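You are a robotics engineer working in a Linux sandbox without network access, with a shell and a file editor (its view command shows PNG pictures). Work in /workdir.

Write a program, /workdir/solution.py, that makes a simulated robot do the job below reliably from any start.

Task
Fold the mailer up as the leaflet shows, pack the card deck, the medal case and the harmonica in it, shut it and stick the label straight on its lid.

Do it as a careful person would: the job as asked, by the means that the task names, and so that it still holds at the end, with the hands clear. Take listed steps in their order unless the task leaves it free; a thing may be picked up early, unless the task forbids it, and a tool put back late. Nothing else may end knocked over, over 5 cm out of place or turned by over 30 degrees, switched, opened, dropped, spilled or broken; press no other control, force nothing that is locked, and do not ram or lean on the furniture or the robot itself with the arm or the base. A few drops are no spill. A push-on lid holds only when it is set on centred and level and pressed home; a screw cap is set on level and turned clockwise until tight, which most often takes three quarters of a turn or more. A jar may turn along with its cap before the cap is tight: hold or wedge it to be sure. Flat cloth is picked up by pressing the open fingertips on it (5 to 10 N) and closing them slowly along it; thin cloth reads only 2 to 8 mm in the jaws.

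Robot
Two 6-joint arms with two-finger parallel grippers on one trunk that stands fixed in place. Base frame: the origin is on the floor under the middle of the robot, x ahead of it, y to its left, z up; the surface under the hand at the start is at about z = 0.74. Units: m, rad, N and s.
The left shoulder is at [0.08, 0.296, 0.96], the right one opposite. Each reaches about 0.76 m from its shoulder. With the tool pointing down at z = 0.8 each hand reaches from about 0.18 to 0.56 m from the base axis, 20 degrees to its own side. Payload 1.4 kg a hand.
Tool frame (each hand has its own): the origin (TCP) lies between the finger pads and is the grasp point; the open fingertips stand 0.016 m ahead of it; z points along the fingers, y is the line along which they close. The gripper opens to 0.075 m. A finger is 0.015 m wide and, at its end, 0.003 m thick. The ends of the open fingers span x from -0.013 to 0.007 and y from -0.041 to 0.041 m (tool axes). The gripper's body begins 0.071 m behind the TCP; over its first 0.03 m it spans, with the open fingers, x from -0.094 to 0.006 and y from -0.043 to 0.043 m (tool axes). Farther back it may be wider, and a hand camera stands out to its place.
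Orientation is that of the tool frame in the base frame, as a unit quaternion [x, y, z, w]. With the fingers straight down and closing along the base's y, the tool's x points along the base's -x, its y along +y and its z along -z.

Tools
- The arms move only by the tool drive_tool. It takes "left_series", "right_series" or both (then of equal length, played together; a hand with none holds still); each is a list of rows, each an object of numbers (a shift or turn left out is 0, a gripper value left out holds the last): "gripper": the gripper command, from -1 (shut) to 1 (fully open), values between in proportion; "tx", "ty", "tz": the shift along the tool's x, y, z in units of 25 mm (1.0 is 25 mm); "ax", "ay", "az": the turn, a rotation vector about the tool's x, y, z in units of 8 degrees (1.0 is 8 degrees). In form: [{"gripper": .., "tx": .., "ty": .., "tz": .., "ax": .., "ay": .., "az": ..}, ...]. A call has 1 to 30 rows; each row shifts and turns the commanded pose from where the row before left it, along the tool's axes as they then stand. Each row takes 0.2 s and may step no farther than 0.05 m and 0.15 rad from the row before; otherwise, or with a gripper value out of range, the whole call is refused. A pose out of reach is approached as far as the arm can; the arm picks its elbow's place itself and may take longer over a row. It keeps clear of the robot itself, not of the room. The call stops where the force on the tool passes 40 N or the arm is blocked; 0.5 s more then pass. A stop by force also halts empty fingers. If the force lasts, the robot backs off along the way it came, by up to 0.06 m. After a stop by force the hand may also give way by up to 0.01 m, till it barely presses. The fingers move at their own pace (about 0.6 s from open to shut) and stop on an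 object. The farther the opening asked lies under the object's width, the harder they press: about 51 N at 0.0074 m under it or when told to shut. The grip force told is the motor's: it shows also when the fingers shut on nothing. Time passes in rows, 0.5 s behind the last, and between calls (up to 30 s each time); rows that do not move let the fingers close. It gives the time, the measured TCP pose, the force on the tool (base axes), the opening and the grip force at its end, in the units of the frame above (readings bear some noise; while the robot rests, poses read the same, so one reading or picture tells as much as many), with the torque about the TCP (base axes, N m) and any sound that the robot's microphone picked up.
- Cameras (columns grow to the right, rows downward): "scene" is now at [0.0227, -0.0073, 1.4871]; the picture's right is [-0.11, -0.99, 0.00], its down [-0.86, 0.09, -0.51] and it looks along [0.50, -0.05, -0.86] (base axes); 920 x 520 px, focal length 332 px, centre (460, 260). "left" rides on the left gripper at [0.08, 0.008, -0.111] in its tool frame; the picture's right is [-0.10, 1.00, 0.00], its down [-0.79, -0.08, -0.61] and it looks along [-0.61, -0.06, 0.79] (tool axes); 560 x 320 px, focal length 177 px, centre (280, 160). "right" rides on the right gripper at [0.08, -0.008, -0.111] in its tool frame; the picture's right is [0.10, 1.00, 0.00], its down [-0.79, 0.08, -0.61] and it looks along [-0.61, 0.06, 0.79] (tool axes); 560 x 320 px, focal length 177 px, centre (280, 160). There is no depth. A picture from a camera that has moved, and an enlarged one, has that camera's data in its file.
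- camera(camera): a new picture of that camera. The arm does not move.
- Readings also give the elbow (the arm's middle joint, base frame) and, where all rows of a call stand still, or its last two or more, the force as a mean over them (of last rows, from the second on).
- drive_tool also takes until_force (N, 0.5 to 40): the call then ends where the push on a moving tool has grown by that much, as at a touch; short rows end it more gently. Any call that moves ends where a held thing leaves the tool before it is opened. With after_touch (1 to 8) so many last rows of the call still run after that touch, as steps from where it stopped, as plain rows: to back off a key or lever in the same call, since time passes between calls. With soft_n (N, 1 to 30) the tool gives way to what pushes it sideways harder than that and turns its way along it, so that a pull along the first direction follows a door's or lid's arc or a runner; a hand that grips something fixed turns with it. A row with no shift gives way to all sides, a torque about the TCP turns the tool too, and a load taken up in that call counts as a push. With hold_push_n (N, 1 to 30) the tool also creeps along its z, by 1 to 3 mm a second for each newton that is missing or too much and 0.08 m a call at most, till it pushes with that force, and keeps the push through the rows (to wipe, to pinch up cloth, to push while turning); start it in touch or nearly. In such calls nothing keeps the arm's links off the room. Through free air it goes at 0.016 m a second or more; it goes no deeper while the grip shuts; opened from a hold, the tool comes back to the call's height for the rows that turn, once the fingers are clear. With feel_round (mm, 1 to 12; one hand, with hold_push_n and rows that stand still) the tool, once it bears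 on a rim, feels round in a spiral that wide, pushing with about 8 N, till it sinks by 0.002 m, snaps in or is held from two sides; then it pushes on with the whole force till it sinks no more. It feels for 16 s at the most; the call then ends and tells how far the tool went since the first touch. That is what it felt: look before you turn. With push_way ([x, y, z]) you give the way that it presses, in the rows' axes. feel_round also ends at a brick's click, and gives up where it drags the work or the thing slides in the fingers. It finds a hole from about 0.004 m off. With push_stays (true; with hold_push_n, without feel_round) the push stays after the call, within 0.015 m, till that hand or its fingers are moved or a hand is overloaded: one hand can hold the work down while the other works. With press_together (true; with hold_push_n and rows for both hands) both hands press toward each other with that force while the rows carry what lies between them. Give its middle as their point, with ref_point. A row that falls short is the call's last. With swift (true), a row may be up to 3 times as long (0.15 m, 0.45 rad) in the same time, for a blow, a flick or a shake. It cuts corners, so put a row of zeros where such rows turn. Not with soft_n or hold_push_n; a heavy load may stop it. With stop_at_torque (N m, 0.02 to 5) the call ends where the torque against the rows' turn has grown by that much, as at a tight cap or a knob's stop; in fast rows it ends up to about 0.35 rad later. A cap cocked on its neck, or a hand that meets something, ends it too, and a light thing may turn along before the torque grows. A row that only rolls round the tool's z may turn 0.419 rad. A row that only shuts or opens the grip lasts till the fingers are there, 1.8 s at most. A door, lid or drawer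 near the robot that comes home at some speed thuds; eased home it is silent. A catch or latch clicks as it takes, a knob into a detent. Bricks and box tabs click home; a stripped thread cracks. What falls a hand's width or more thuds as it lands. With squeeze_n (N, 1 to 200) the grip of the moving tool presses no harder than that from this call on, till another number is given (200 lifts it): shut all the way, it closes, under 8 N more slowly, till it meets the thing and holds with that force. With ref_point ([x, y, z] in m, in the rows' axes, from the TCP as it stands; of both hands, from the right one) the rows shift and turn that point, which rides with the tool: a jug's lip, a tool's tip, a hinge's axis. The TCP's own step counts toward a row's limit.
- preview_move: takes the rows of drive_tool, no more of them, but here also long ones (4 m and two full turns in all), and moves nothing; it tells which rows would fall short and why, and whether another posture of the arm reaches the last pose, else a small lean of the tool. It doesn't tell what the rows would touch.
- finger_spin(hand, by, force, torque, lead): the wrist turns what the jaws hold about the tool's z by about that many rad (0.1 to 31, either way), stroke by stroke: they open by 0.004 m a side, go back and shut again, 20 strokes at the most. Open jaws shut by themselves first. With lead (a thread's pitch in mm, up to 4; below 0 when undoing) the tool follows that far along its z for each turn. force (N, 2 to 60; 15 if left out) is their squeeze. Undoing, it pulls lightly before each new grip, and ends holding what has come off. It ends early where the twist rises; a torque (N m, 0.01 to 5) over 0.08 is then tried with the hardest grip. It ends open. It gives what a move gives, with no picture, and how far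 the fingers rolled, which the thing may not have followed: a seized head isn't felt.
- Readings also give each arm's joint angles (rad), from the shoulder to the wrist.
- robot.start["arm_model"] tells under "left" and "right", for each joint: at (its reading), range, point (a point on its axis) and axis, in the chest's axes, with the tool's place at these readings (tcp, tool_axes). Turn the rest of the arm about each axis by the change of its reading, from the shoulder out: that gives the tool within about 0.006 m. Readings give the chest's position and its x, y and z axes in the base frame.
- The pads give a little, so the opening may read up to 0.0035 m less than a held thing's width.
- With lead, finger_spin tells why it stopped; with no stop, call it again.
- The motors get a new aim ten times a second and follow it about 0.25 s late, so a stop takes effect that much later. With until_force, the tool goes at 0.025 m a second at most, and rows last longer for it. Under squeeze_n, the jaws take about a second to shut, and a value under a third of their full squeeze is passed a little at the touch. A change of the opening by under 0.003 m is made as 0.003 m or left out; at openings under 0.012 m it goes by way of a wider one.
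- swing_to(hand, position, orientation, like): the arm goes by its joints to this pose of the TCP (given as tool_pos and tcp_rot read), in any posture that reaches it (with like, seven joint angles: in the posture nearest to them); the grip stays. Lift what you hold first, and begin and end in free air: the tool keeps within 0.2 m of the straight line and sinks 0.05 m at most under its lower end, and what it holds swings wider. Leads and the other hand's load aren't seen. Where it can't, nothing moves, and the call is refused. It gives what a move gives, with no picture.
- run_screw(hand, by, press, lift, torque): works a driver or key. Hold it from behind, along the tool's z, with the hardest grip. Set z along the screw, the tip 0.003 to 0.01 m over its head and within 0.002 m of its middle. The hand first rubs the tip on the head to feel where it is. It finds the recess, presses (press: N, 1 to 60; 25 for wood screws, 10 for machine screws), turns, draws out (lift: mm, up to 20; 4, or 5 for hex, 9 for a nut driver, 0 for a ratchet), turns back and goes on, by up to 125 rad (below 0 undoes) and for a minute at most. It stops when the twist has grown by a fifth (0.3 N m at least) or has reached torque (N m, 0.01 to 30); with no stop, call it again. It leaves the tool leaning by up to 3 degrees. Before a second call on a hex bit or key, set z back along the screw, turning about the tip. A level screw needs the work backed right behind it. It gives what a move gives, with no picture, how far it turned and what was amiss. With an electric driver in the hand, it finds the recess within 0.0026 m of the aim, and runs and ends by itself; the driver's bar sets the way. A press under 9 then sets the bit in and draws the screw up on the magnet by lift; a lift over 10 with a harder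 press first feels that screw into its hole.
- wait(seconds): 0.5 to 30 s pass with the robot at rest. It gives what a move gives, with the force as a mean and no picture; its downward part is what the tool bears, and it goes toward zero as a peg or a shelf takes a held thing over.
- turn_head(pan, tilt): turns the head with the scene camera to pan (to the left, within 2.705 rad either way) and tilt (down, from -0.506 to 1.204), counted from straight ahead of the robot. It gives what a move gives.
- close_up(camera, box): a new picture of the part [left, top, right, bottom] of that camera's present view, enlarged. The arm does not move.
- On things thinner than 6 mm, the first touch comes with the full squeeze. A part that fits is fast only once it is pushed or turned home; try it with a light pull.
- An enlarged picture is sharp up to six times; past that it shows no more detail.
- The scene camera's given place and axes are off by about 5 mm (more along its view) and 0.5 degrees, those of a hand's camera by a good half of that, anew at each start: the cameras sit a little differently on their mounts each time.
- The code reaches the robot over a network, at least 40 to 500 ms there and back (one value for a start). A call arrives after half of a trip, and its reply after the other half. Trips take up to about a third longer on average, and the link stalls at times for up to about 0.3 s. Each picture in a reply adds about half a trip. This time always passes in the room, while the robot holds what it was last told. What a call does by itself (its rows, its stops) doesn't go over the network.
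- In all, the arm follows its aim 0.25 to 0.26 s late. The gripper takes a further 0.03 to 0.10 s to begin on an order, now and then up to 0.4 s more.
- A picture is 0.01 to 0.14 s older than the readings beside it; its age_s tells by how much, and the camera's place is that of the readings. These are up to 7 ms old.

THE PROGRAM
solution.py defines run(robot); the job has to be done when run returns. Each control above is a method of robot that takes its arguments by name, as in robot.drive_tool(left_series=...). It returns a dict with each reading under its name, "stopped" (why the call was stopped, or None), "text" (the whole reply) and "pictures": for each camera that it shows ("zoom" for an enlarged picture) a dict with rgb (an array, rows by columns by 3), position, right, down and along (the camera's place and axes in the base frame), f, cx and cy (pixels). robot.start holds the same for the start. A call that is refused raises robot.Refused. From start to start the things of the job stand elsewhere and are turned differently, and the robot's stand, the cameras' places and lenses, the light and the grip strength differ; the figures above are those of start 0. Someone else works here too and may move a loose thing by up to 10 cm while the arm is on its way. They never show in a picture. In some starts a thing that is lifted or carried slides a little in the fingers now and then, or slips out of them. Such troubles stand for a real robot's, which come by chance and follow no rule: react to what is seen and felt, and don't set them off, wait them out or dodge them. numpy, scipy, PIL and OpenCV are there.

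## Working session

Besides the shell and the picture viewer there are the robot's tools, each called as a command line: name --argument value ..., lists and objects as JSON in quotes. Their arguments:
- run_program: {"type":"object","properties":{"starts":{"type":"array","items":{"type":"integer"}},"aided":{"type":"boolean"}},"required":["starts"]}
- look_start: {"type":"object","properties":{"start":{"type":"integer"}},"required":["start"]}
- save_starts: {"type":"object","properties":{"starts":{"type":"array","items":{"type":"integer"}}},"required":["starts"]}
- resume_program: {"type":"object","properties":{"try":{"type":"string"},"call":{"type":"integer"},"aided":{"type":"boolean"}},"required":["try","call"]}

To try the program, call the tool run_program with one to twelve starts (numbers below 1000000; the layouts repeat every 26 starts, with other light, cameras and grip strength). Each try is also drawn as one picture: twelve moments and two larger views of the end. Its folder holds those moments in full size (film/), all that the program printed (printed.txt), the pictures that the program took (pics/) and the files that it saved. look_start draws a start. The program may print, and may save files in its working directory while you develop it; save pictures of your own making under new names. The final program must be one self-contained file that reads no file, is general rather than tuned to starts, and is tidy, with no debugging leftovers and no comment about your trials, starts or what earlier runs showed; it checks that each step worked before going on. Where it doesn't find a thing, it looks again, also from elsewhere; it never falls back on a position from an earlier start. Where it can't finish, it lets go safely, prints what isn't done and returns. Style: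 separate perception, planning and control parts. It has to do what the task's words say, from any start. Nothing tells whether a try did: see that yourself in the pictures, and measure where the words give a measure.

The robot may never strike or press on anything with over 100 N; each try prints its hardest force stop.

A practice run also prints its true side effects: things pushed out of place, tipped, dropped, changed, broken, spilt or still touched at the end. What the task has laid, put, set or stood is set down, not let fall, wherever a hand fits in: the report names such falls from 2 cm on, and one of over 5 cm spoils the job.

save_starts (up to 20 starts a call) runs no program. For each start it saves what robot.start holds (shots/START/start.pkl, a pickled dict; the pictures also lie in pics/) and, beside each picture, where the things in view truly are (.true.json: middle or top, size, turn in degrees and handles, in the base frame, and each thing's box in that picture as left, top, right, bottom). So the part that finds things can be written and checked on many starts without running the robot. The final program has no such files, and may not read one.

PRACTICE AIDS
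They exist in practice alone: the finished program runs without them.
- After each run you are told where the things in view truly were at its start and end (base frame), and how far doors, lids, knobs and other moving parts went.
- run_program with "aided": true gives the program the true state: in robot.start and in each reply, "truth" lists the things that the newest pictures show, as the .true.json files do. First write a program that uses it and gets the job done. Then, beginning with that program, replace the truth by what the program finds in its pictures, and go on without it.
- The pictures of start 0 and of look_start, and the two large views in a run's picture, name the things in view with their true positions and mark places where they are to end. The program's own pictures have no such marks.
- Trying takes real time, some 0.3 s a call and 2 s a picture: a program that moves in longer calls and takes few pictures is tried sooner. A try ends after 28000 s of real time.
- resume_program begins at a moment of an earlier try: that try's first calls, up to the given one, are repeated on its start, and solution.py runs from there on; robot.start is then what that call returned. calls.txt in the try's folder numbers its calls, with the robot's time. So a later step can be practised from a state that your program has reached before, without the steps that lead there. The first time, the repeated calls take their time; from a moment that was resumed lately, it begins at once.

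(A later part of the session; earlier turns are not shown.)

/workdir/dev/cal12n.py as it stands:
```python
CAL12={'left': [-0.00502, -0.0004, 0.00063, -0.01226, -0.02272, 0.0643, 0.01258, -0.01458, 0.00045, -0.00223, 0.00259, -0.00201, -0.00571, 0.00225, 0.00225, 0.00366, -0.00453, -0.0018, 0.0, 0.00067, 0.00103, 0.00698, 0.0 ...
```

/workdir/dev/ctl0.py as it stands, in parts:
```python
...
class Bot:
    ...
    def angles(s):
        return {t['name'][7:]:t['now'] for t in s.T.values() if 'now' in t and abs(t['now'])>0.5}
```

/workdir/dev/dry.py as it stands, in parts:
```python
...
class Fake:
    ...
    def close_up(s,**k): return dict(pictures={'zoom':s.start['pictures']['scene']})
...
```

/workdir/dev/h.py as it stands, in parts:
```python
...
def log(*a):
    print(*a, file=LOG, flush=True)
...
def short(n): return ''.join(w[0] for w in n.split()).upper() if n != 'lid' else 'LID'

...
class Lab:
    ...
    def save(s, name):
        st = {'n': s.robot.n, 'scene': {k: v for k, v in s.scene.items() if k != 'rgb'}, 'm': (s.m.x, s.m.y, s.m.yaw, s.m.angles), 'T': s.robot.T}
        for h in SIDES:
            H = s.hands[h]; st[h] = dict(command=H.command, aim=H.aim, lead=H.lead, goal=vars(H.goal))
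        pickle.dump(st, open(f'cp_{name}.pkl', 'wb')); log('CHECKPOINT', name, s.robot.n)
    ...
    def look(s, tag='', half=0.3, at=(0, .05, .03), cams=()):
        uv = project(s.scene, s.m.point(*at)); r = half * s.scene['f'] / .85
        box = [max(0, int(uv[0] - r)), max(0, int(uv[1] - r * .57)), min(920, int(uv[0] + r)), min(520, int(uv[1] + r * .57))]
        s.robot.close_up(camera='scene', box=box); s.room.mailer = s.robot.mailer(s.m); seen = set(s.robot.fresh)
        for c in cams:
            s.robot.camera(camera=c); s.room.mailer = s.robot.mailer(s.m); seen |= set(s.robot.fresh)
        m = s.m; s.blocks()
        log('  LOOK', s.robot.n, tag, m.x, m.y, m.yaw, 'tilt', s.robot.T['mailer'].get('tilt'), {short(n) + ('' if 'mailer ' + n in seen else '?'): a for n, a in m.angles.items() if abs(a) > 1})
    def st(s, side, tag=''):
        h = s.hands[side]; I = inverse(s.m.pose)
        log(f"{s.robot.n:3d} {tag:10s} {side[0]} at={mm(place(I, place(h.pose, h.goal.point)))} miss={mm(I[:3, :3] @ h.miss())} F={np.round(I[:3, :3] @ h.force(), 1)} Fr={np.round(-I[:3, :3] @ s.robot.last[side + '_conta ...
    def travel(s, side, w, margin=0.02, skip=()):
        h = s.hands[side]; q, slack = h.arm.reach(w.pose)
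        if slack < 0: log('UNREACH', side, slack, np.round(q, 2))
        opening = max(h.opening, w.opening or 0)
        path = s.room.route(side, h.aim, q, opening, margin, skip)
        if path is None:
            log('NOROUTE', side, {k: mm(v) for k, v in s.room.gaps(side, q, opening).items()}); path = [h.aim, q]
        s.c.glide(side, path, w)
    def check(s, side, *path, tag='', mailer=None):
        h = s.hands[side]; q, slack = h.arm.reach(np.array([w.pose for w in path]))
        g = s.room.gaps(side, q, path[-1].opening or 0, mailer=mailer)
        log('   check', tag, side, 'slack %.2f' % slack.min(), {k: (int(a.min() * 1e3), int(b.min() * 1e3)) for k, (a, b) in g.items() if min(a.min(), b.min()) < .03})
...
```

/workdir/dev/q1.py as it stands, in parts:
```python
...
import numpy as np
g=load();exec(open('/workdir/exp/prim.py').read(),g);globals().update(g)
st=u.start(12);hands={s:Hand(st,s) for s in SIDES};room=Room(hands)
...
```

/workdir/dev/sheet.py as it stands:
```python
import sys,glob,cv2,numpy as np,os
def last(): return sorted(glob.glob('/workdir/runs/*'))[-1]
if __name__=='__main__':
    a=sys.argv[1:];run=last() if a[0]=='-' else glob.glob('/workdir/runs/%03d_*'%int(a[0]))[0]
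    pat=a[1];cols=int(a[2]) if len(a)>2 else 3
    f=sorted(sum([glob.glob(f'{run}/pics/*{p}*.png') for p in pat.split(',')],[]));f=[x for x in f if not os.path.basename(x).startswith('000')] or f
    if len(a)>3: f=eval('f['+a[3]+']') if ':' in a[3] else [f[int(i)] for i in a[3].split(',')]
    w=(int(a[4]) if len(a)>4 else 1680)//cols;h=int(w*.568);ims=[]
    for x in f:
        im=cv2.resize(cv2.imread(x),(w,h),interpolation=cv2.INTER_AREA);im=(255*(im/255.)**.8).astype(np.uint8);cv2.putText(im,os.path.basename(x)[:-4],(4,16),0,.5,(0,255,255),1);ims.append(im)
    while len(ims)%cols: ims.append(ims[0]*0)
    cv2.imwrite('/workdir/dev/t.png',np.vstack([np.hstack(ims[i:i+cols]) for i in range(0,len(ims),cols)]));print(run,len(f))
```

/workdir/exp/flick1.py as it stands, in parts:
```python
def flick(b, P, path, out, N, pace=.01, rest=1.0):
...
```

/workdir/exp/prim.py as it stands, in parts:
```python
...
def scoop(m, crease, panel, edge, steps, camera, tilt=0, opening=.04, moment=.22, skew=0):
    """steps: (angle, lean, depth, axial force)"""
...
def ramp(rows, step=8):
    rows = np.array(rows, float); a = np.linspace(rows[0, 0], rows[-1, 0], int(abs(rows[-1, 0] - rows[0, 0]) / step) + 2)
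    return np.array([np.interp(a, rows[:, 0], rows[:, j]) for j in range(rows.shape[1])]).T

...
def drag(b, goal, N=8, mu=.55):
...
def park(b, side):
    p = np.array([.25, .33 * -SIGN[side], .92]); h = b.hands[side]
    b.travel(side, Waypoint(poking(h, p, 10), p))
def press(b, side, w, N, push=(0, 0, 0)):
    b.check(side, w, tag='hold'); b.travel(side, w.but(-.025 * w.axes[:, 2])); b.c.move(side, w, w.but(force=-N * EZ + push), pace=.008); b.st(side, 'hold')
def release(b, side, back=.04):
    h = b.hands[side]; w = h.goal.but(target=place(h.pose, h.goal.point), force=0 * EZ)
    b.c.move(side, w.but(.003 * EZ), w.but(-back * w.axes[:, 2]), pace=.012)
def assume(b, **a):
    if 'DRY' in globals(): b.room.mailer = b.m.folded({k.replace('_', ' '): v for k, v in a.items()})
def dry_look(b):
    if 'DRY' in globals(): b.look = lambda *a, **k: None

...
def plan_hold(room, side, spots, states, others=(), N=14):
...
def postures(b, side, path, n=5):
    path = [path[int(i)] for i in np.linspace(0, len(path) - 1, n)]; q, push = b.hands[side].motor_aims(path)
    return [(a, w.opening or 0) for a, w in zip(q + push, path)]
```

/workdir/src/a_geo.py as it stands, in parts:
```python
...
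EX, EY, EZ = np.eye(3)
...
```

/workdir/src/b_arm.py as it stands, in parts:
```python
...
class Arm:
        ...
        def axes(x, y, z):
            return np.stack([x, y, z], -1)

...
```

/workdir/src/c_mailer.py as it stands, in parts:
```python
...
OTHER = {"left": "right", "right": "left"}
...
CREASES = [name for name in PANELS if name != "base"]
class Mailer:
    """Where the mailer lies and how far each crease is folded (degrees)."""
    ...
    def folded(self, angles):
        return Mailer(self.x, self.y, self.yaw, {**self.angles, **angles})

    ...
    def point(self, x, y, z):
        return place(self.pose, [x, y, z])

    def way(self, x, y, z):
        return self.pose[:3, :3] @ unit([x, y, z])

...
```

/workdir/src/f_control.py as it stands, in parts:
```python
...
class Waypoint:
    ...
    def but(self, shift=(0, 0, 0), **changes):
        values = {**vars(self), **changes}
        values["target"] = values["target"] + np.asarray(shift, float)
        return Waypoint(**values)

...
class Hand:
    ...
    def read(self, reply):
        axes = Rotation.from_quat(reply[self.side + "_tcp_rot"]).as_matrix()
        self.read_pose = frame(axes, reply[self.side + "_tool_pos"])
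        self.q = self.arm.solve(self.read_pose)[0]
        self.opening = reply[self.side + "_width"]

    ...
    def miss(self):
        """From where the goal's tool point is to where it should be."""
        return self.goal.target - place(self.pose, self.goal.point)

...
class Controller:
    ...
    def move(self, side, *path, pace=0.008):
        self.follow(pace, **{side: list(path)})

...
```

```bash
cd /workdir
python3 - <<'E'
s=open('/workdir/exp/flick1.py').read()
open('/workdir/exp/prim.py','a').write('\n'+s[:s.index('def run')])
E
cat > exp/back3.py <<'E'
def run(robot):
    b = Lab(robot, CAL12); c = b.c; dry_look(b)
    m = b.m; P, H = 'left', 'right'
    E = (-.104, .234)
    def big(m, a):
        steps = ramp([(a, 25, .018, 0, 33, 20), (60, 25, .02, 0, 33, 20), (90, 30, .022, 0, 30, 10), (138, 20, .022, 0, 15, 0), (172, 20, .022, 0, 5, 0)], 5)
        return steps, [scoop(m, 'back wall', 'left lid wing', E, [s[:4]], m.way(-1, 0, 0), s[4], .04, skew=s[5])[0] for s in steps]
    hold = plan_hold(b.room, H, [m.point(x, -.04, .0015) for x in (0, .04, .075)], [m.folded({'back wall': a}) for a in (138, 120)], postures(b, P, big(m, 20)[1][:-6]))
    press(b, H, hold, 18, m.way(0, 1, 0) * 1.5)
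    path = scoop(m, 'back wall', 'left lid wing', E, ramp([(0, 15, 0, 4.5), (20, 15, 0, 4), (30, 15, 0, 3.5)], 2), m.way(-1, 0, 0), 33, skew=24)
    more = scoop(m, 'back wall', 'left lid wing', E, ramp([(30, 15, 0, 3.5), (55, 15, 0, 3.5)], 3), m.way(-1, 0, 0), 33, skew=24)
    b.check(P, *path, *more); out = m.way(0, 1, 0)
    dz = flick(b, P, path, out, 4.5); b.look(half=.15, at=(0, .16, .05))
    c.move(P, *[p.but(dz) for p in more], pace=.01); b.st(P, 'lift'); b.look(half=.15, at=(0, .16, .05), cams=[P])
    w = more[-1].but(force=0 * EZ)
    c.move(P, w, w.but(out * .05), w.but(out * .09), pace=.015); b.st(P, 'away'); b.look('rest', half=.15, at=(0, .16, .05)); assume(b, back_wall=22)
    b.save('flicked')
    m = b.m; a = m.angles['back wall']
    if a < 10: return
    steps, path = big(m, a)
    b.check(P, *path); w = path[0].but(force=0 * EZ)
    b.travel(P, w.but(out * .02)); c.move(P, w); b.st(P, 'under'); b.look(cams=[P])
    k = int(np.searchsorted(steps[:, 0], 80)); k2 = int(np.searchsorted(steps[:, 0], 138))
    b.check(H, hold, mailer=m.folded({'back wall': 140}))
    c.move(P, *path[:k], pace=.015); b.st(P, 'mid'); b.look(cams=[P])
    c.move(P, *path[k:k2], pace=.015); b.st(P, 'end'); b.look(cams=[H]); b.st(H)
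    b.save('over')
    h = b.hands[H]; w = h.goal.but(force=0 * EZ); c.move(H, w.but(.004 * EZ), w.but(.004 * EZ - .14 * w.axes[:, 2]), pace=.015); b.look('released')
    c.move(P, *path[k2:], pace=.01); b.st(P, 'flat'); b.look(cams=[P])
    c.move(P, *[w.but(force=0 * EZ) for w in path[:k - 3:-1]], pace=.015); b.look('rest', cams=[P])
    b.save('back')
E
dev/mk prim+back3 12 21:dragged
```

```text
   check holdplan right 40 score 0.013 [ 0.55  0.46 -0.69] [-0.3   0.7   2.35 -0.62  1.88 -1.3 ] [ 75.  -40.    1.5]
   check hold right slack 0.70 {'table': (1, 35), 'mailer': (-1, 32)}
   check  left slack 0.84 {'table': (0, 51), 'mailer': (0, 72)}
   check  left slack 0.66 {'table': (23, 81), 'mailer': (-1, 56)}
   check  right slack 0.70 {'table': (1, 35), 'mailer': (-1, 6)}
 rows 180
resume runs/021_start12 call 14
```

resume_program --try "021_start12" --call 14 --aided true

```text
start 12: the program ran to its end; ended at 61 s after 12 calls; force stops 0; side effects: keepsake box is still touched; picture: runs/023_start12/film.png
truly, at the start (base frame, m): mailer middle [0.41, 0.033, 0.741], turned -87.0 degrees; card deck middle [0.47, 0.441, 0.748], turned -139.0 degrees; mailer inside top [0.414, 0.033, 0.743], turned -87.0 degrees; medal case middle [0.597, 0.334, 0.748], turned -174.0 degrees; harmonica middle [0.296, -0.266, 0.748], turned -151.0 degrees; label middle [0.524, -0.319, 0.815], turned -88.0 degrees; mailer left front ear middle [0.31, 0.15, 0.741], turned to -0.0 degrees (shut 90.0, open 0.0); mailer left wall top middle [0.402, 0.208, 0.741], turned to 0.0 degrees (shut 90.0, open 0.0); mailer left inner wall middle [0.4, 0.247, 0.741], turned to 0.0 degrees (shut 90.0, open 0.0); mailer left outer wall middle [0.403, 0.168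, 0.741], turned to -0.0 degrees (shut 90.0, open 0.0); mailer right front ear middle [0.321, -0.093, 0.741], turned to -0.0 degrees (shut 90.0, open 0.0); mailer front wall middle [0.315, 0.029, 0.741], turned to -0.0 degrees (shut 90.0, open 0.0); mailer left back ear middle [0.498, 0.159, 0.741], turned to 0.0 degrees (shut 90.0, open 0.0); mailer right outer wall middle [0.416, -0.102, 0.741], turned to -0.0 degrees (shut 90.0, open 0.0); mailer right wall top middle [0.418, -0.142, 0.741], turned to 0.0 degrees (shut 90.0, open 0.0); mailer back wall middle [0.505, 0.037, 0.741], turned to -0.0 degrees (shut 90.0, open 0.0)
truly, at the end (base frame, m): mailer middle [0.409, 0.002, 0.741], turned -48.0 degrees; card deck middle [0.47, 0.441, 0.748], turned -139.0 degrees; mailer inside top [0.412, 0.005, 0.743], turned -48.0 degrees; medal case middle [0.597, 0.334, 0.748], turned -174.0 degrees; harmonica middle [0.296, -0.266, 0.748], turned -151.0 degrees; label middle [0.524, -0.319, 0.815], turned -88.0 degrees; mailer right front ear middle [0.42, -0.151, 0.742], turned to 0.0 degrees (shut 90.0, open 0.0); mailer right outer wall middle [0.499, -0.098, 0.742], turned to 0.1 degrees (shut 90.0, open 0.0); mailer front wall middle [0.338, -0.061, 0.742], turned to 1.1 degrees (shut 90.0, open 0.0); mailer right wall top middle [0.526, -0.128, 0.742], turned to -0.1 degrees (shut 90.0, open 0.0); mailer right inner wall middle [0.552, -0.157, 0.742], turned to -0.0 degrees (shut 90.0, open 0.0); mailer right back ear middle [0.56, -0.025, 0.742], turned to -0.0 degrees (shut 90.0, open 0.0); mailer back wall middle [0.48, 0.066, 0.742], turned to 0.4 degrees (shut 90.0, open 0.0); mailer left lid wing middle [0.473, 0.214, 0.743], turned to 1.0 degrees (shut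 90.0, open 0.0); mailer tuck flap middle [0.617, 0.189, 0.742], turned to -0.5 degrees (shut 90.0, open 0.0); mailer lid middle [0.55, 0.129, 0.742], turned to -0.4 degrees (shut 90.0, open 0.0)
truly, parts that move: mailer left front ear turns from 90 (shut) to 0 (open) degrees: -0 at the start, -0 to -0 on the way, -0 at the end; mailer left wall top turns from 90 (shut) to 0 (open) degrees: 0 at the start, 0 to 0 on the way, 0 at the end; mailer left inner wall turns from 90 (shut) to 0 (open) degrees: 0 at the start, 0 to 0 on the way, 0 at the end; mailer left outer wall turns from 90 (shut) to 0 (open) degrees: -0 at the start, -0 to -0 on the way, -0 at the end; mailer right front ear turns from 90 (shut) to 0 (open) degrees: -0 at the start, -0 to -0 on the way, 0 at the end; mailer front wall turns from 90 (shut) to 0 (open) degrees: -0 at the start, -0 to 1.1 on the way, 1.1 at the end; mailer left back ear turns from 90 (shut) to 0 (open) degrees: 0 at the start, 0 to 0 on the way, -0 at the end; mailer right outer wall turns from 90 (shut) to 0 (open) degrees: -0 at the start, -0 to 0.1 on the way, 0.1 at the end
```

```bash
cd /workdir; dev/lg; python3 dev/sheet.py - zoom,left,right 4 : 1400
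```

```text
/workdir/runs/023_start12
 16 hold       r at=[ 75.9 -41.4  -1.4] miss=[-0.9  1.4  2.9] F=[ -0.4   1.2 -17.8] Fr=[ -0.5   3.6 -19.9] w=0.0
 18 down       l at=[-105.8  238.7   -1.8] miss=[1.8 2.3 0.3] F=[ 0.5  0.3 -3.8] Fr=[ 1.3  1.5 -3.7] w=39.8
 19 push       l at=[-104.8  232.3   -1.3] miss=[ 0.8  1.7 -0.5] F=[ 0.6 -4.  -2.2] Fr=[ 1.1 -4.6 -1.4] w=40.3
 20 lift       l at=[-110.5  180.4   72.7] miss=[ 6.5 29.2 13.2] F=[-0.9 -0.5  1.5] Fr=[-2.6 -3.4  0.7] w=40.1
  LOOK 21  0.409 0.002 -48.0 tilt 0 {'FW': 1.1}
 22 lift       l at=[-104.6  142.   125.7] miss=[11.7 25.1 16.5] F=[ 1.1 -0.2 -1.2] Fr=[-2.1 -2.3 -0.1] w=40.1
  LOOK 24  0.409 0.002 -48.0 tilt 0 {'FW': 1.1}
 25 away       l at=[-87.6 258.2 141. ] miss=[-0.5  0.4  1.5] F=[-1.7 -0.5  1.4] Fr=[ 0.2  0.9 -0.2] w=40.1
  LOOK 26 rest 0.409 0.002 -48.0 tilt 0 {'FW': 1.1}
CHECKPOINT flicked 26
/workdir/runs/023_start12 5
```

View /workdir/dev/t.png

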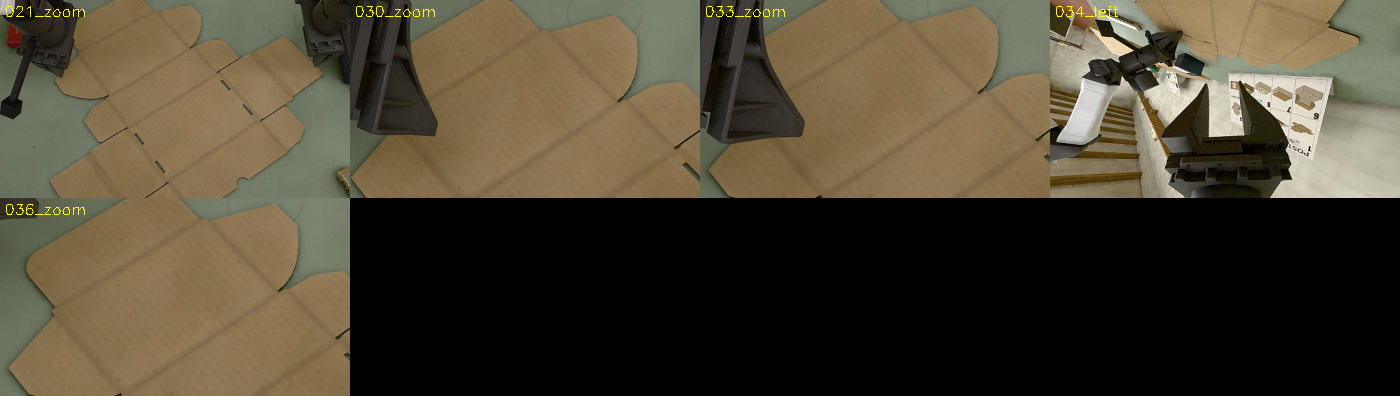

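```bash
cd /workdir; cat >> exp/prim.py <<'E'

def stroke(m, crease, panel, edge, rows, camera, step=4, opening=.04, moment=.22):
    """rows: angle, lean, depth, axial, tilt, skew"""
    return [scoop(m, crease, panel, edge, [s[:4]], camera, s[4], opening, moment, s[5])[0] for s in ramp(rows, step)]
def slack_off(b, P, way):
    w = b.hands[P].goal.but(force=0 * EZ); b.c.move(P, w, w.but(way), pace=.015)
def fold_wall(b, crease, P, panel, E, camera, tilt, skew, N, spots, top):
    c = b.c; H = OTHER[P]; s = np.sign(E[1]); see = dict(half=.2, at=(0, .04 * s + .03, .06)); key = crease.replace(' ', '_')
    for attempt in range(5):
        m = b.m; a = m.angles[crease]; out = m.way(0, s, 0); cam = m.way(*camera)
        if a > 80: return True
        stage = 0 if a < 10 else 1 if a < 45 else 2
        rows = [[(0, 15, 0, N, tilt, skew), (20, 15, 0, N * .9, tilt, skew), (52, 15, 0, N * .8, tilt, skew)],
                [(a, 28, .016, 0, tilt, skew * .8), (60, 28, .018, 0, tilt, skew * .8), (112, 28, .018, 0, tilt * .8, 0)],
                [(a, 28, .018, 0, tilt, skew * .5), (100, 28, .018, 0, tilt * .8, 0), (138, 20, .018, 0, tilt * .5, 0), (top, 15, .018, 0, tilt * .2, 0)]][stage]
        path = stroke(m, crease, panel, E, rows, cam, (2.5, 5, 5)[stage]); last = rows[-1][0]
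        if stage: path = [w.but(force=w.force * min(1, .3 + k / 10)) for k, w in enumerate(path)]
        log('--- stage', crease, stage)
        hold = plan_hold(b.room, H, [m.point(*p, .0015) for p in spots[stage]], [m.folded({crease: x}) for x in np.linspace(last, a, 4)], postures(b, P, path), 20)
        press(b, H, hold, 20); b.check(P, *path)
        if stage == 0:
            flick(b, P, path, out, N); b.look(**see); slack_off(b, P, out * .06 + .02 * EZ)
        else:
            w = path[0].but(force=0 * EZ); b.travel(P, w.but(out * .02)); c.move(P, w); b.st(P, 'under')
            c.move(P, *path, pace=.012); b.st(P, 'end'); b.look(**see); b.st(H)
            back = [w.but(force=0 * EZ) for w in path[::-1]][:int(len(path) * .75)]
            c.move(P, *back, back[-1].but(out * .03 + .03 * EZ), pace=.015)
        release(b, H); b.look('rest', **see); assume(b, **{key: (22, 57, 88)[stage]})
        b.save(crease[:4] + str(stage))
E
cat > exp/walls1.py <<'E'
def run(robot):
    b = Lab(robot, CAL12); c = b.c; dry_look(b)
    if not fold_wall(b, 'back wall', 'left', 'left lid wing', (-.104, .234), (-1, 0, 0), 33, 24, 4.5, [[(-.04, .0)], [(0, -.015), (.03, -.015)], [(.19, 0), (.21, 0), (.19, .03)]], 172): return
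    park(b, 'left'); park(b, 'right'); b.look('all')
    drag(b, Mailer(.40, .03, -90)); b.save('turned')
    fold_wall(b, 'front wall', 'right', 'front wall', (.045, -.1315), (1, 0, 0), 0, 0, 6.5, [[(-.02, 0), (-.04, 0)], [(-.04, 0), (-.06, 0)], [(-.165, .03), (-.19, 0), (-.21, 0)]], 165)
    park(b, 'left'); park(b, 'right'); b.look('all'); b.save('walls')
E
dev/mk prim+walls1 12 21:dragged
```

```text
   check holdplan right 40 score 0.035 [ 0.09  0.15 -0.98] [-0.7   1.    1.22  0.81  1.67 -0.46] [-40.   -0.    1.5]
   check hold right slack 0.73 {'table': (2, 83), 'mailer': (0, 80)}
   check  left slack 0.85 {'table': (0, 51), 'mailer': (0, 72)}
   check holdplan right 40 score 0.035 [ 0.55  0.46 -0.69] [-0.45  0.72  2.31 -0.62  1.77 -1.41] [ 30.  -15.    1.5]
   check hold right slack 0.64 {'table': (1, 35), 'mailer': (-1, 32)}
   check  left slack 0.63 {'mailer': (0, 59)}
   check holdplan right 40 score 0.031 [ 0.28  0.48 -0.83] [-0.16  1.06  1.2   0.52  2.05 -0.1 ] [190.   30.    1.5]
   check hold right slack 0.82 {'table': (0, 61), 'mailer': (-2, 58)}
   check  left slack 0.66 {'table': (24, 103), 'platform': (63, 25), 'mailer': (0, 34)}
   check drag True {'left': (array([ 0.32, -0.01,  0.74]), array([0.32, 0.07, 0.74])), 'right': (array([ 0.55, -0.17,  0.74]), array([ 0.4 , -0.2 ,  0.74]))}
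   check holdplan left 40 score -0.032 [ 0.43 -0.36 -0.83] [ 0.48  0.57  2.22 -0.22  1.45  0.64] [-40.    0.    1.5]
   check hold left slack 0.83 {'table': (0, 60), 'mailer': (-2, 14)}
   check  right slack 0.82 {'table': (0, 78), 'trunk': (144, 21), 'mailer': (0, 81), 'arm': (16, -20)}
   check holdplan left 40 score -0.004 [ 0.36 -0.62 -0.69] [ 0.3   0.63  2.29 -0.42  1.07  0.34] [-60.    0.    1.5]
   check hold left slack 0.76 {'table': (0, 41), 'mailer': (-2, 6)}
   check  right slack 1.03 {'table': (12, 80), 'platform': (59, 5), 'trunk': (141, 15), 'mailer': (-2, 64)}
   check holdplan left 40 score 0.035 [ 0.03 -0.17 -0.98] [0.07 0.7  1.83 0.59 1.41 0.18] [-210.     0.     1.5]
   check hold left slack 0.95 {'table': (2, 80), 'mailer': (0, 41)}
   check  right slack 0.82 {'table': (16, 95), 'trunk': (169, 29), 'mailer': (-4, 15)}
NOROUTE right {'table': array([ 44.7, 113.4]), 'feeder': array([278.5, 270.3]), 'card deck': array([366.3, 377.4]), 'medal case': array([360. , 374.8]), 'harmonica': array([215.6, 202. ]), 'platform': array([55.9, 27.7]), 'trunk': array([149.5,  26.5]), 'mailer': array([17.6, 70.4]), 'arm': array([135.8, 136.8])}
 rows 745
resume runs/021_start12 call 14
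```

```bash
cd /workdir; python3 - <<'E'
s=open('exp/walls1.py').read()
open('exp/walls0.py','w').write(s[:s.index("    fold_wall(b, 'front wall'")])
E
dev/mk prim+walls0 12 21:dragged | tail -1
```

```text
resume runs/021_start12 call 14
```

resume_program --try "021_start12" --call 14 --aided true

```text
start 12: the program ran to its end; ended at 147 s after 50 calls; force stops 0; side effects: none; picture: runs/024_start12/film.png
truly, at the start (base frame, m): mailer middle [0.41, 0.033, 0.741], turned -87.0 degrees; card deck middle [0.47, 0.441, 0.748], turned -139.0 degrees; mailer inside top [0.414, 0.033, 0.743], turned -87.0 degrees; medal case middle [0.597, 0.334, 0.748], turned -174.0 degrees; harmonica middle [0.296, -0.266, 0.748], turned -151.0 degrees; label middle [0.524, -0.319, 0.815], turned -88.0 degrees; mailer left front ear middle [0.31, 0.15, 0.741], turned to -0.0 degrees (shut 90.0, open 0.0); mailer left wall top middle [0.402, 0.208, 0.741], turned to 0.0 degrees (shut 90.0, open 0.0); mailer left inner wall middle [0.4, 0.247, 0.741], turned to 0.0 degrees (shut 90.0, open 0.0); mailer left outer wall middle [0.403, 0.168, 0.741], turned to -0.0 degrees (shut 90.0, open 0.0); mailer right front ear middle [0.321, -0.093, 0.741], turned to -0.0 degrees (shut 90.0, open 0.0); mailer front wall middle [0.315, 0.029, 0.741], turned to -0.0 degrees (shut 90.0, open 0.0); mailer left back ear middle [0.498, 0.159, 0.741], turned to 0.0 degrees (shut 90.0, open 0.0); mailer right outer wall middle [0.416, -0.102, 0.741], turned to -0.0 degrees (shut 90.0, open 0.0); mailer right wall top middle [0.418, -0.142, 0.741], turned to 0.0 degrees (shut 90.0, open 0.0); mailer back wall middle [0.505, 0.037, 0.741], turned to -0.0 degrees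 (shut 90.0, open 0.0)
truly, at the end (base frame, m): mailer middle [0.414, 0.002, 0.741], turned -51.0 degrees; card deck middle [0.47, 0.441, 0.748], turned -139.0 degrees; mailer inside top [0.417, 0.005, 0.743], turned -51.0 degrees; medal case middle [0.597, 0.334, 0.748], turned -174.0 degrees; harmonica middle [0.296, -0.266, 0.748], turned -151.0 degrees; mailer front wall middle [0.339, -0.058, 0.742], turned to 0.0 degrees (shut 90.0, open 0.0); mailer left outer wall middle [0.329, 0.107, 0.742], turned to 0.0 degrees (shut 90.0, open 0.0); mailer back wall middle [0.488, 0.062, 0.742], turned to 0.7 degrees (shut 90.0, open 0.0); mailer left front ear middle [0.264, 0.038, 0.742], turned to 0.0 degrees (shut 90.0, open 0.0); mailer left back ear middle [0.411, 0.156, 0.742], turned to -0.0 degrees (shut 90.0, open 0.0); mailer left wall top middle [0.304, 0.138, 0.742], turned to 0.1 degrees (shut 90.0, open 0.0); mailer left lid wing middle [0.489, 0.21, 0.742], turned to 0.9 degrees (shut 90.0, open 0.0); mailer right outer wall middle [0.498, -0.103, 0.742], turned to 0.0 degrees (shut 90.0, open 0.0); mailer right front ear middle [0.416, -0.151, 0.742], turned to 0.0 degrees (shut 90.0, open 0.0); mailer left inner wall middle [0.279, 0.169, 0.742], turned to 0.0 degrees (shut 90.0, open 0.0); mailer right back ear middle [0.563, -0.034, 0.742], turned to 1.0 degrees (shut 90.0, open 0.0)
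truly, parts that move: mailer left front ear turns from 90 (shut) to 0 (open) degrees: -0 at the start, -0 to -0 on the way, 0 at the end; mailer left wall top turns from 90 (shut) to 0 (open) degrees: 0 at the start, 0 to 0.1 on the way, 0.1 at the end; mailer left inner wall turns from 90 (shut) to 0 (open) degrees: 0 at the start, 0 to 0 on the way, 0 at the end; mailer left outer wall turns from 90 (shut) to 0 (open) degrees: -0 at the start, -0 to -0 on the way, 0 at the end; mailer right front ear turns from 90 (shut) to 0 (open) degrees: -0 at the start, -0 to -0 on the way, 0 at the end; mailer front wall turns from 90 (shut) to 0 (open) degrees: -0 at the start, -0 to -0 on the way, 0 at the end; mailer left back ear turns from 90 (shut) to 0 (open) degrees: 0 at the start, 0 to 0 on the way, -0 at the end; mailer right outer wall turns from 90 (shut) to 0 (open) degrees: -0 at the start, -0 to -0 on the way, 0 at the end
```

```bash
cd /workdir; dev/lg; python3 dev/sheet.py - zoom,left,right 4 1: 1400
```

```text
/workdir/runs/024_start12
--- stage back wall 0
 16 hold       r at=[-40.7  -0.9  -1.5] miss=[0.7 0.9 3. ] F=[ -0.3   0.1 -20. ] Fr=[ -1.   -1.5 -20.1] w=0.0
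 18 down       l at=[-105.5  238.3   -1.4] miss=[ 1.5  2.7 -0.1] F=[ 0.7  0.5 -4.3] Fr=[-2.3 -1.5 -3.6] w=39.8
 19 push       l at=[-103.5  231.7   -1.2] miss=[-0.5  2.3 -0.3] F=[-0.2 -4.2 -1.1] Fr=[-1.  -5.1 -0.9] w=40.3
 20 lift       l at=[-115.2  137.1  119. ] miss=[11.2 28.6 18.1] F=[ 0.3 -0.2 -0. ] Fr=[ 0.3 -1.1  3.3] w=40.1
  LOOK 21  0.413 0.002 -51.0 tilt 0 {}
  LOOK 24 rest 0.413 0.002 -51.0 tilt 0 {}
CHECKPOINT back0 24
--- stage back wall 0
 26 hold       r at=[-39.1  -1.9  -1.7] miss=[-0.9  1.9  3.2] F=[ -0.4   0.1 -19.9] Fr=[  0.1   1.5 -19.6] w=0.0
 28 down       l at=[-103.7  240.    -1.3] miss=[-0.3  1.   0.1] F=[ 0.5  0.3 -4.3] Fr=[-1.6 -2.8 -2.5] w=39.8
 29 push       l at=[-103.6  231.5   -1.5] miss=[-0.4  2.5  0.1] F=[ 0.  -4.  -1.4] Fr=[ 1.9 -1.8 -0.7] w=40.3
 30 lift       l at=[-113.7  137.8  119.3] miss=[ 9.7 27.3 17.7] F=[ 0.6 -0.2 -0.3] Fr=[-1.1 -1.5  1.1] w=40.1
  LOOK 31  0.413 0.002 -51.0 tilt 0 {}
  LOOK 34 rest 0.413 0.002 -51.0 tilt 0 {}
CHECKPOINT back0 34
--- stage back wall 0
 36 hold       r at=[-38.2  -1.3  -1.9] miss=[-1.8  1.3  3.4] F=[ -0.4   0.  -19.9] Fr=[  0.2   3.7 -18.7] w=0.0
 38 down       l at=[-105.1  239.4   -1.6] miss=[1.1 1.6 0.3] F=[ 1.2  0.6 -5.3] Fr=[-0.1 -1.3 -3.6] w=39.8
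 39 push       l at=[-103.8  231.3   -1.4] miss=[-0.2  2.7 -0.2] F=[-0.3 -4.3 -0.7] Fr=[ 0.7 -3.  -1.1] w=40.3
 40 lift       l at=[-113.5  138.   120.3] miss=[ 9.5 27.  16.4] F=[ 1.4  0.  -1.3] Fr=[-0.5 -1.   0.5] w=40.1
  LOOK 41  0.413 0.002 -51.0 tilt 0 {}
  LOOK 44 rest 0.413 0.002 -51.0 tilt 0 {}
CHECKPOINT back0 44
--- stage back wall 0
 46 hold       r at=[-39.   -0.2  -1.8] miss=[-1.   0.2  3.3] F=[ -0.5   0.1 -20.2] Fr=[ -0.5   0.9 -20.3] w=0.0
 48 down       l at=[-103.9  241.3   -1.8] miss=[-0.1 -0.3  0.5] F=[ 0.5  0.2 -4.4] Fr=[ 0.1 -1.1 -5.6] w=39.8
 49 push       l at=[-103.1  231.8   -1.5] miss=[-0.9  2.2 -0.4] F=[-0.1 -4.1 -1.3] Fr=[ 0.2 -4.2 -1. ] w=40.3
 50 lift       l at=[-114.1  138.7  120.2] miss=[10.1 26.9 16.4] F=[ 1.  -0.2 -1. ] Fr=[-4.6 -3.2  0.6] w=40.1
  LOOK 51  0.413 0.002 -51.0 tilt 0 {}
  LOOK 54 rest 0.413 0.002 -51.0 tilt 0 {}
CHECKPOINT back0 54
--- stage back wall 0
 56 hold       r at=[-37.9  -1.1  -1.8] miss=[-2.1  1.1  3.3] F=[ -0.7   0.3 -21.1] Fr=[  0.7   2.6 -19.7] w=0.0
 58 down       l at=[-104.4  240.    -1.9] miss=[0.4 1.  0.6] F=[ 1.1  0.5 -5.1] Fr=[ 2.   2.8 -3.3] w=39.8
 59 push       l at=[-102.3  232.1   -0.8] miss=[-1.7  1.9 -1.1] F=[-0.2 -4.1 -1.5] Fr=[-1.7 -8.9  1.6] w=40.3
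 60 lift       l at=[-113.   137.1  119.8] miss=[ 9.  28.8 16.7] F=[ 0.4  0.  -0.2] Fr=[-1.2 -3.   0. ] w=40.1
  LOOK 61  0.414 0.002 -51.0 tilt 0 {}
  LOOK 64 rest 0.414 0.002 -51.0 tilt 0 {}
CHECKPOINT back0 64
/workdir/runs/024_start12 10
```

View /workdir/dev/t.png

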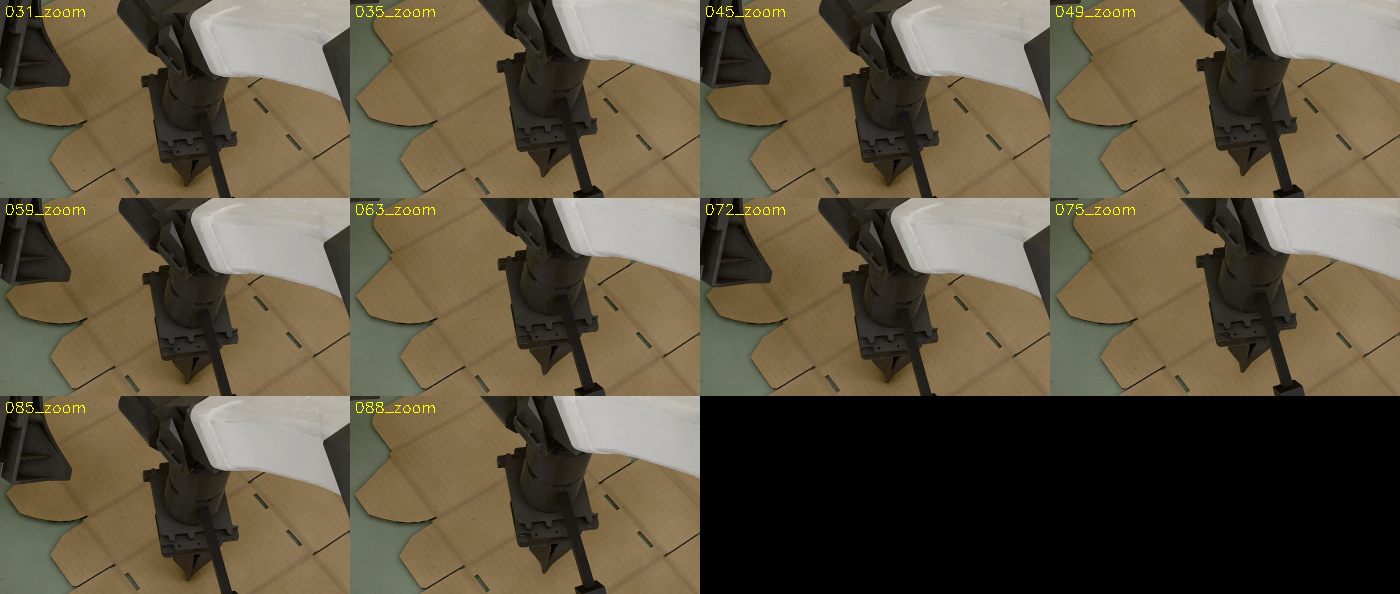

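```bash
cd /workdir; cat > exp/flick2.py <<'E'
def run(robot):
    b = Lab(robot, CAL12); c = b.c; dry_look(b)
    m = b.m; P, H = 'left', 'right'; out = m.way(0, 1, 0); E = (-.104, .234)
    hold = plan_hold(b.room, H, [m.point(-.04, 0, .0015)], [m.folded({'back wall': 60})], postures(b, P, scoop(m, 'back wall', 'left lid wing', E, [(0, 15, 0, 6), (11, 15, 0, 6)], m.way(-1, 0, 0), 15), 2))
    press(b, H, hold, 20)
    for tilt, lean, N, side in ((33, 15, 4.5, 0), (33, 15, 5, .36)):
        log('---', tilt, lean, N, side); m = b.m.folded({k: 0 for k in CREASES})
        path = scoop(m, 'back wall', 'left lid wing', E, [(a, lean, 0, N) for a in range(0, 41, 2)], m.way(-1, 0, 0), tilt, skew=24)
        path = [w.but(force=w.force + m.way(1, 0, 0) * N * side) for w in path]
        dz = flick(b, P, path[:6], out, N)
        for k in range(6, 21, 2):
            c.move(P, path[k].but(dz), pace=.008); b.st(P, 'lift %d' % (2 * k))
            if b.hands[P].miss() @ out > .012: break
            b.robot.close_up(camera=P, box=[210, 90, 350, 170]); log('     ', {short(n): b.robot.fresh['mailer ' + n]['now'] for n in ('back wall', 'lid', 'left lid wing', 'tuck flap') if 'mailer ' + n in b.robot.fresh})
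        slack_off(b, P, out * .05); b.look(half=.12, at=(-.03, .2, 0))
        if b.m.angles['back wall'] + b.m.angles['lid'] > 4: break
E
dev/mk prim+flick2 -12 21:dragged
```

```text
resume runs/021_start12 call 14
```

resume_program --try "021_start12" --call 14 --aided true

```text
start 12: the program ran to its end; ended at 76 s after 32 calls; force stops 0; side effects: keepsake box is still touched; picture: runs/025_start12/film.png
truly, at the start (base frame, m): mailer middle [0.41, 0.033, 0.741], turned -87.0 degrees; card deck middle [0.47, 0.441, 0.748], turned -139.0 degrees; mailer inside top [0.414, 0.033, 0.743], turned -87.0 degrees; medal case middle [0.597, 0.334, 0.748], turned -174.0 degrees; harmonica middle [0.296, -0.266, 0.748], turned -151.0 degrees; label middle [0.524, -0.319, 0.815], turned -88.0 degrees; mailer left front ear middle [0.31, 0.15, 0.741], turned to -0.0 degrees (shut 90.0, open 0.0); mailer left wall top middle [0.402, 0.208, 0.741], turned to 0.0 degrees (shut 90.0, open 0.0); mailer left inner wall middle [0.4, 0.247, 0.741], turned to 0.0 degrees (shut 90.0, open 0.0); mailer left outer wall middle [0.403, 0.168, 0.741], turned to -0.0 degrees (shut 90.0, open 0.0); mailer right front ear middle [0.321, -0.093, 0.741], turned to -0.0 degrees (shut 90.0, open 0.0); mailer front wall middle [0.315, 0.029, 0.741], turned to -0.0 degrees (shut 90.0, open 0.0); mailer left back ear middle [0.498, 0.159, 0.741], turned to 0.0 degrees (shut 90.0, open 0.0); mailer right outer wall middle [0.416, -0.102, 0.741], turned to -0.0 degrees (shut 90.0, open 0.0); mailer right wall top middle [0.418, -0.142, 0.741], turned to 0.0 degrees (shut 90.0, open 0.0); mailer back wall middle [0.505, 0.037, 0.741], turned to -0.0 degrees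 (shut 90.0, open 0.0)
truly, at the end (base frame, m): mailer middle [0.413, 0.002, 0.741], turned -51.0 degrees; card deck middle [0.47, 0.441, 0.748], turned -139.0 degrees; mailer inside top [0.416, 0.005, 0.743], turned -51.0 degrees; medal case middle [0.597, 0.334, 0.748], turned -174.0 degrees; label middle [0.524, -0.319, 0.815], turned -88.0 degrees; mailer left outer wall middle [0.328, 0.108, 0.742], turned to 0.0 degrees (shut 90.0, open 0.0); mailer front wall middle [0.339, -0.057, 0.742], turned to 0.0 degrees (shut 90.0, open 0.0); mailer back wall middle [0.487, 0.062, 0.745], turned to 5.0 degrees (shut 90.0, open 0.0); mailer left front ear middle [0.263, 0.038, 0.742], turned to 0.0 degrees (shut 90.0, open 0.0); mailer left lid wing middle [0.488, 0.21, 0.753], turned to 0.7 degrees (shut 90.0, open 0.0); mailer left back ear middle [0.41, 0.156, 0.745], turned to 0.0 degrees (shut 90.0, open 0.0); mailer left wall top middle [0.303, 0.139, 0.742], turned to 0.1 degrees (shut 90.0, open 0.0); mailer tuck flap middle [0.63, 0.177, 0.759], turned to 0.4 degrees (shut 90.0, open 0.0); mailer lid middle [0.56, 0.121, 0.752], turned to -0.6 degrees (shut 90.0, open 0.0); mailer left inner wall middle [0.279, 0.169, 0.742], turned to 0.0 degrees (shut 90.0, open 0.0); mailer right outer wall middle [0.498, -0.103, 0.742], turned to 0.0 degrees (shut 90.0, open 0.0)
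truly, parts that move: mailer left front ear turns from 90 (shut) to 0 (open) degrees: -0 at the start, -0 to -0 on the way, 0 at the end; mailer left wall top turns from 90 (shut) to 0 (open) degrees: 0 at the start, 0 to 0.1 on the way, 0.1 at the end; mailer left inner wall turns from 90 (shut) to 0 (open) degrees: 0 at the start, 0 to 0 on the way, 0 at the end; mailer left outer wall turns from 90 (shut) to 0 (open) degrees: -0 at the start, -0 to -0 on the way, 0 at the end; mailer right front ear turns from 90 (shut) to 0 (open) degrees: -0 at the start, -0 to -0 on the way, 0 at the end; mailer front wall turns from 90 (shut) to 0 (open) degrees: -0 at the start, -0 to -0 on the way, 0 at the end; mailer left back ear turns from 90 (shut) to 0 (open) degrees: 0 at the start, 0 to 0 on the way, 0 at the end; mailer right outer wall turns from 90 (shut) to 0 (open) degrees: -0 at the start, -0 to -0 on the way, 0 at the end
```

```bash
cd /workdir; dev/lg; python3 dev/sheet.py - zoom 4 1: 1400
```

```text
/workdir/runs/025_start12
 16 hold       r at=[-42.2  -3.3  -0.9] miss=[2.2 3.3 2.4] F=[  0.5   0.4 -21. ] Fr=[ -0.5   1.1 -20.2] w=0.0
--- 33 15 4.5 0
 18 down       l at=[-105.3  240.4   -1.8] miss=[1.3 0.6 0.3] F=[ 0.4  0.1 -3.9] Fr=[ 0.6  2.1 -4.1] w=39.8
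 19 push       l at=[-103.   231.9   -1.5] miss=[-1.   2.1 -0.4] F=[-0.  -4.1 -1.3] Fr=[-1.1 -5.4 -1.6] w=40.3
 20 lift       l at=[-103.1  229.3   28.5] miss=[-0.9  0.1  0. ] F=[-0.7 -4.8  1.3] Fr=[-0.9 -4.7  2.9] w=40.3
 21 lift 12    l at=[-103.4  227.8   35. ] miss=[-0.6  0.5 -0.4] F=[-0.8 -4.8  1.2] Fr=[ 2.  -0.4 -2.1] w=40.3
      {'BW': 8.2, 'LID': 6.2, 'LLW': 2.2, 'TF': 0.0}
 23 lift 16    l at=[-103.3  225.    45.9] miss=[-0.7  0.5  0.6] F=[-0.4 -4.7  0.8] Fr=[-1.6 -5.9  1.2] w=40.3
      {'BW': 10.5, 'LID': 8.1, 'LLW': 3.0, 'TF': 0.0}
 25 lift 20    l at=[-112.3  188.8   44.5] miss=[ 8.3 33.1 13.6] F=[-0.  -0.8  1. ] Fr=[-0.8 -1.7 -1. ] w=40.1
  LOOK 27  0.413 0.002 -51.0 tilt 0 {}
--- 33 15 5 0.36
 29 down       l at=[-104.3  240.9   -1.6] miss=[0.3 0.1 0.1] F=[ 0.5  0.2 -4.3] Fr=[-0.2 -0.2 -4.3] w=39.8
 30 push       l at=[-103.4  231.2   -1.5] miss=[-0.6  2.8 -0.1] F=[-0.9 -5.  -0. ] Fr=[-0.1 -5.3 -0.6] w=40.3
 31 lift       l at=[-102.1  229.    29.5] miss=[-1.9 -0.2 -0.7] F=[ 0.4 -5.6  2. ] Fr=[-1.7 -7.1  2.6] w=40.6
 32 lift 12    l at=[-102.2  227.9   35.2] miss=[-1.8 -0.2 -0.4] F=[ 1.2 -5.2  0.7] Fr=[ 1.  -5.3  1. ] w=40.3
      {'BW': 8.1, 'LID': 6.2, 'LLW': 2.0, 'TF': 0.8}
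 34 lift 16    l at=[-102.1  224.5   47.3] miss=[-1.9  0.4 -0.6] F=[ 1.  -5.3  0.9] Fr=[ 0.9 -5.2  1.1] w=40.3
      {'BW': 10.8, 'LID': 8.6, 'LLW': 2.9, 'TF': 0.8}
 36 lift 20    l at=[-102.2  220.7   57.7] miss=[-1.8  0.5  0.7] F=[ 0.4 -5.6  1.4] Fr=[ -2.1 -10.7   1.8] w=40.3
      {'BW': 13.2, 'LID': 10.4, 'LLW': 3.9, 'TF': 0.8}
 38 lift 24    l at=[-102.6  215.5   68.8] miss=[-1.4  1.1  0.9] F=[-0.1 -5.6  1.3] Fr=[ 2.9 -1.5  0.8] w=40.3
      {'BW': 16.1, 'LID': 12.4, 'LLW': 4.8, 'TF': 0.8}
 40 lift 28    l at=[-102.6  210.8   78.9] miss=[-1.4  0.6  1.8] F=[ 0.9 -5.1  0.1] Fr=[-0.2 -5.5  0. ] w=40.3
      {'BW': 19.7, 'LID': 12.4, 'LLW': 4.8, 'TF': 0.8}
 42 lift 32    l at=[-102.6  204.4   90. ] miss=[-1.4  1.   1.4] F=[ 0.8 -5.1 -0.6] Fr=[-0.6 -8.7 -0.2] w=40.3
      {'BW': 24.0, 'LID': 12.4, 'LLW': 4.9, 'TF': 0.8}
 44 lift 36    l at=[-106.   160.9   86.4] miss=[ 2.  37.8 15.1] F=[-1.7 -1.   2.2] Fr=[1.3 3.3 0.3] w=40.1
  LOOK 46  0.413 0.002 -51.0 tilt 0 {'BW': 5.0}
/workdir/runs/025_start12 10
```

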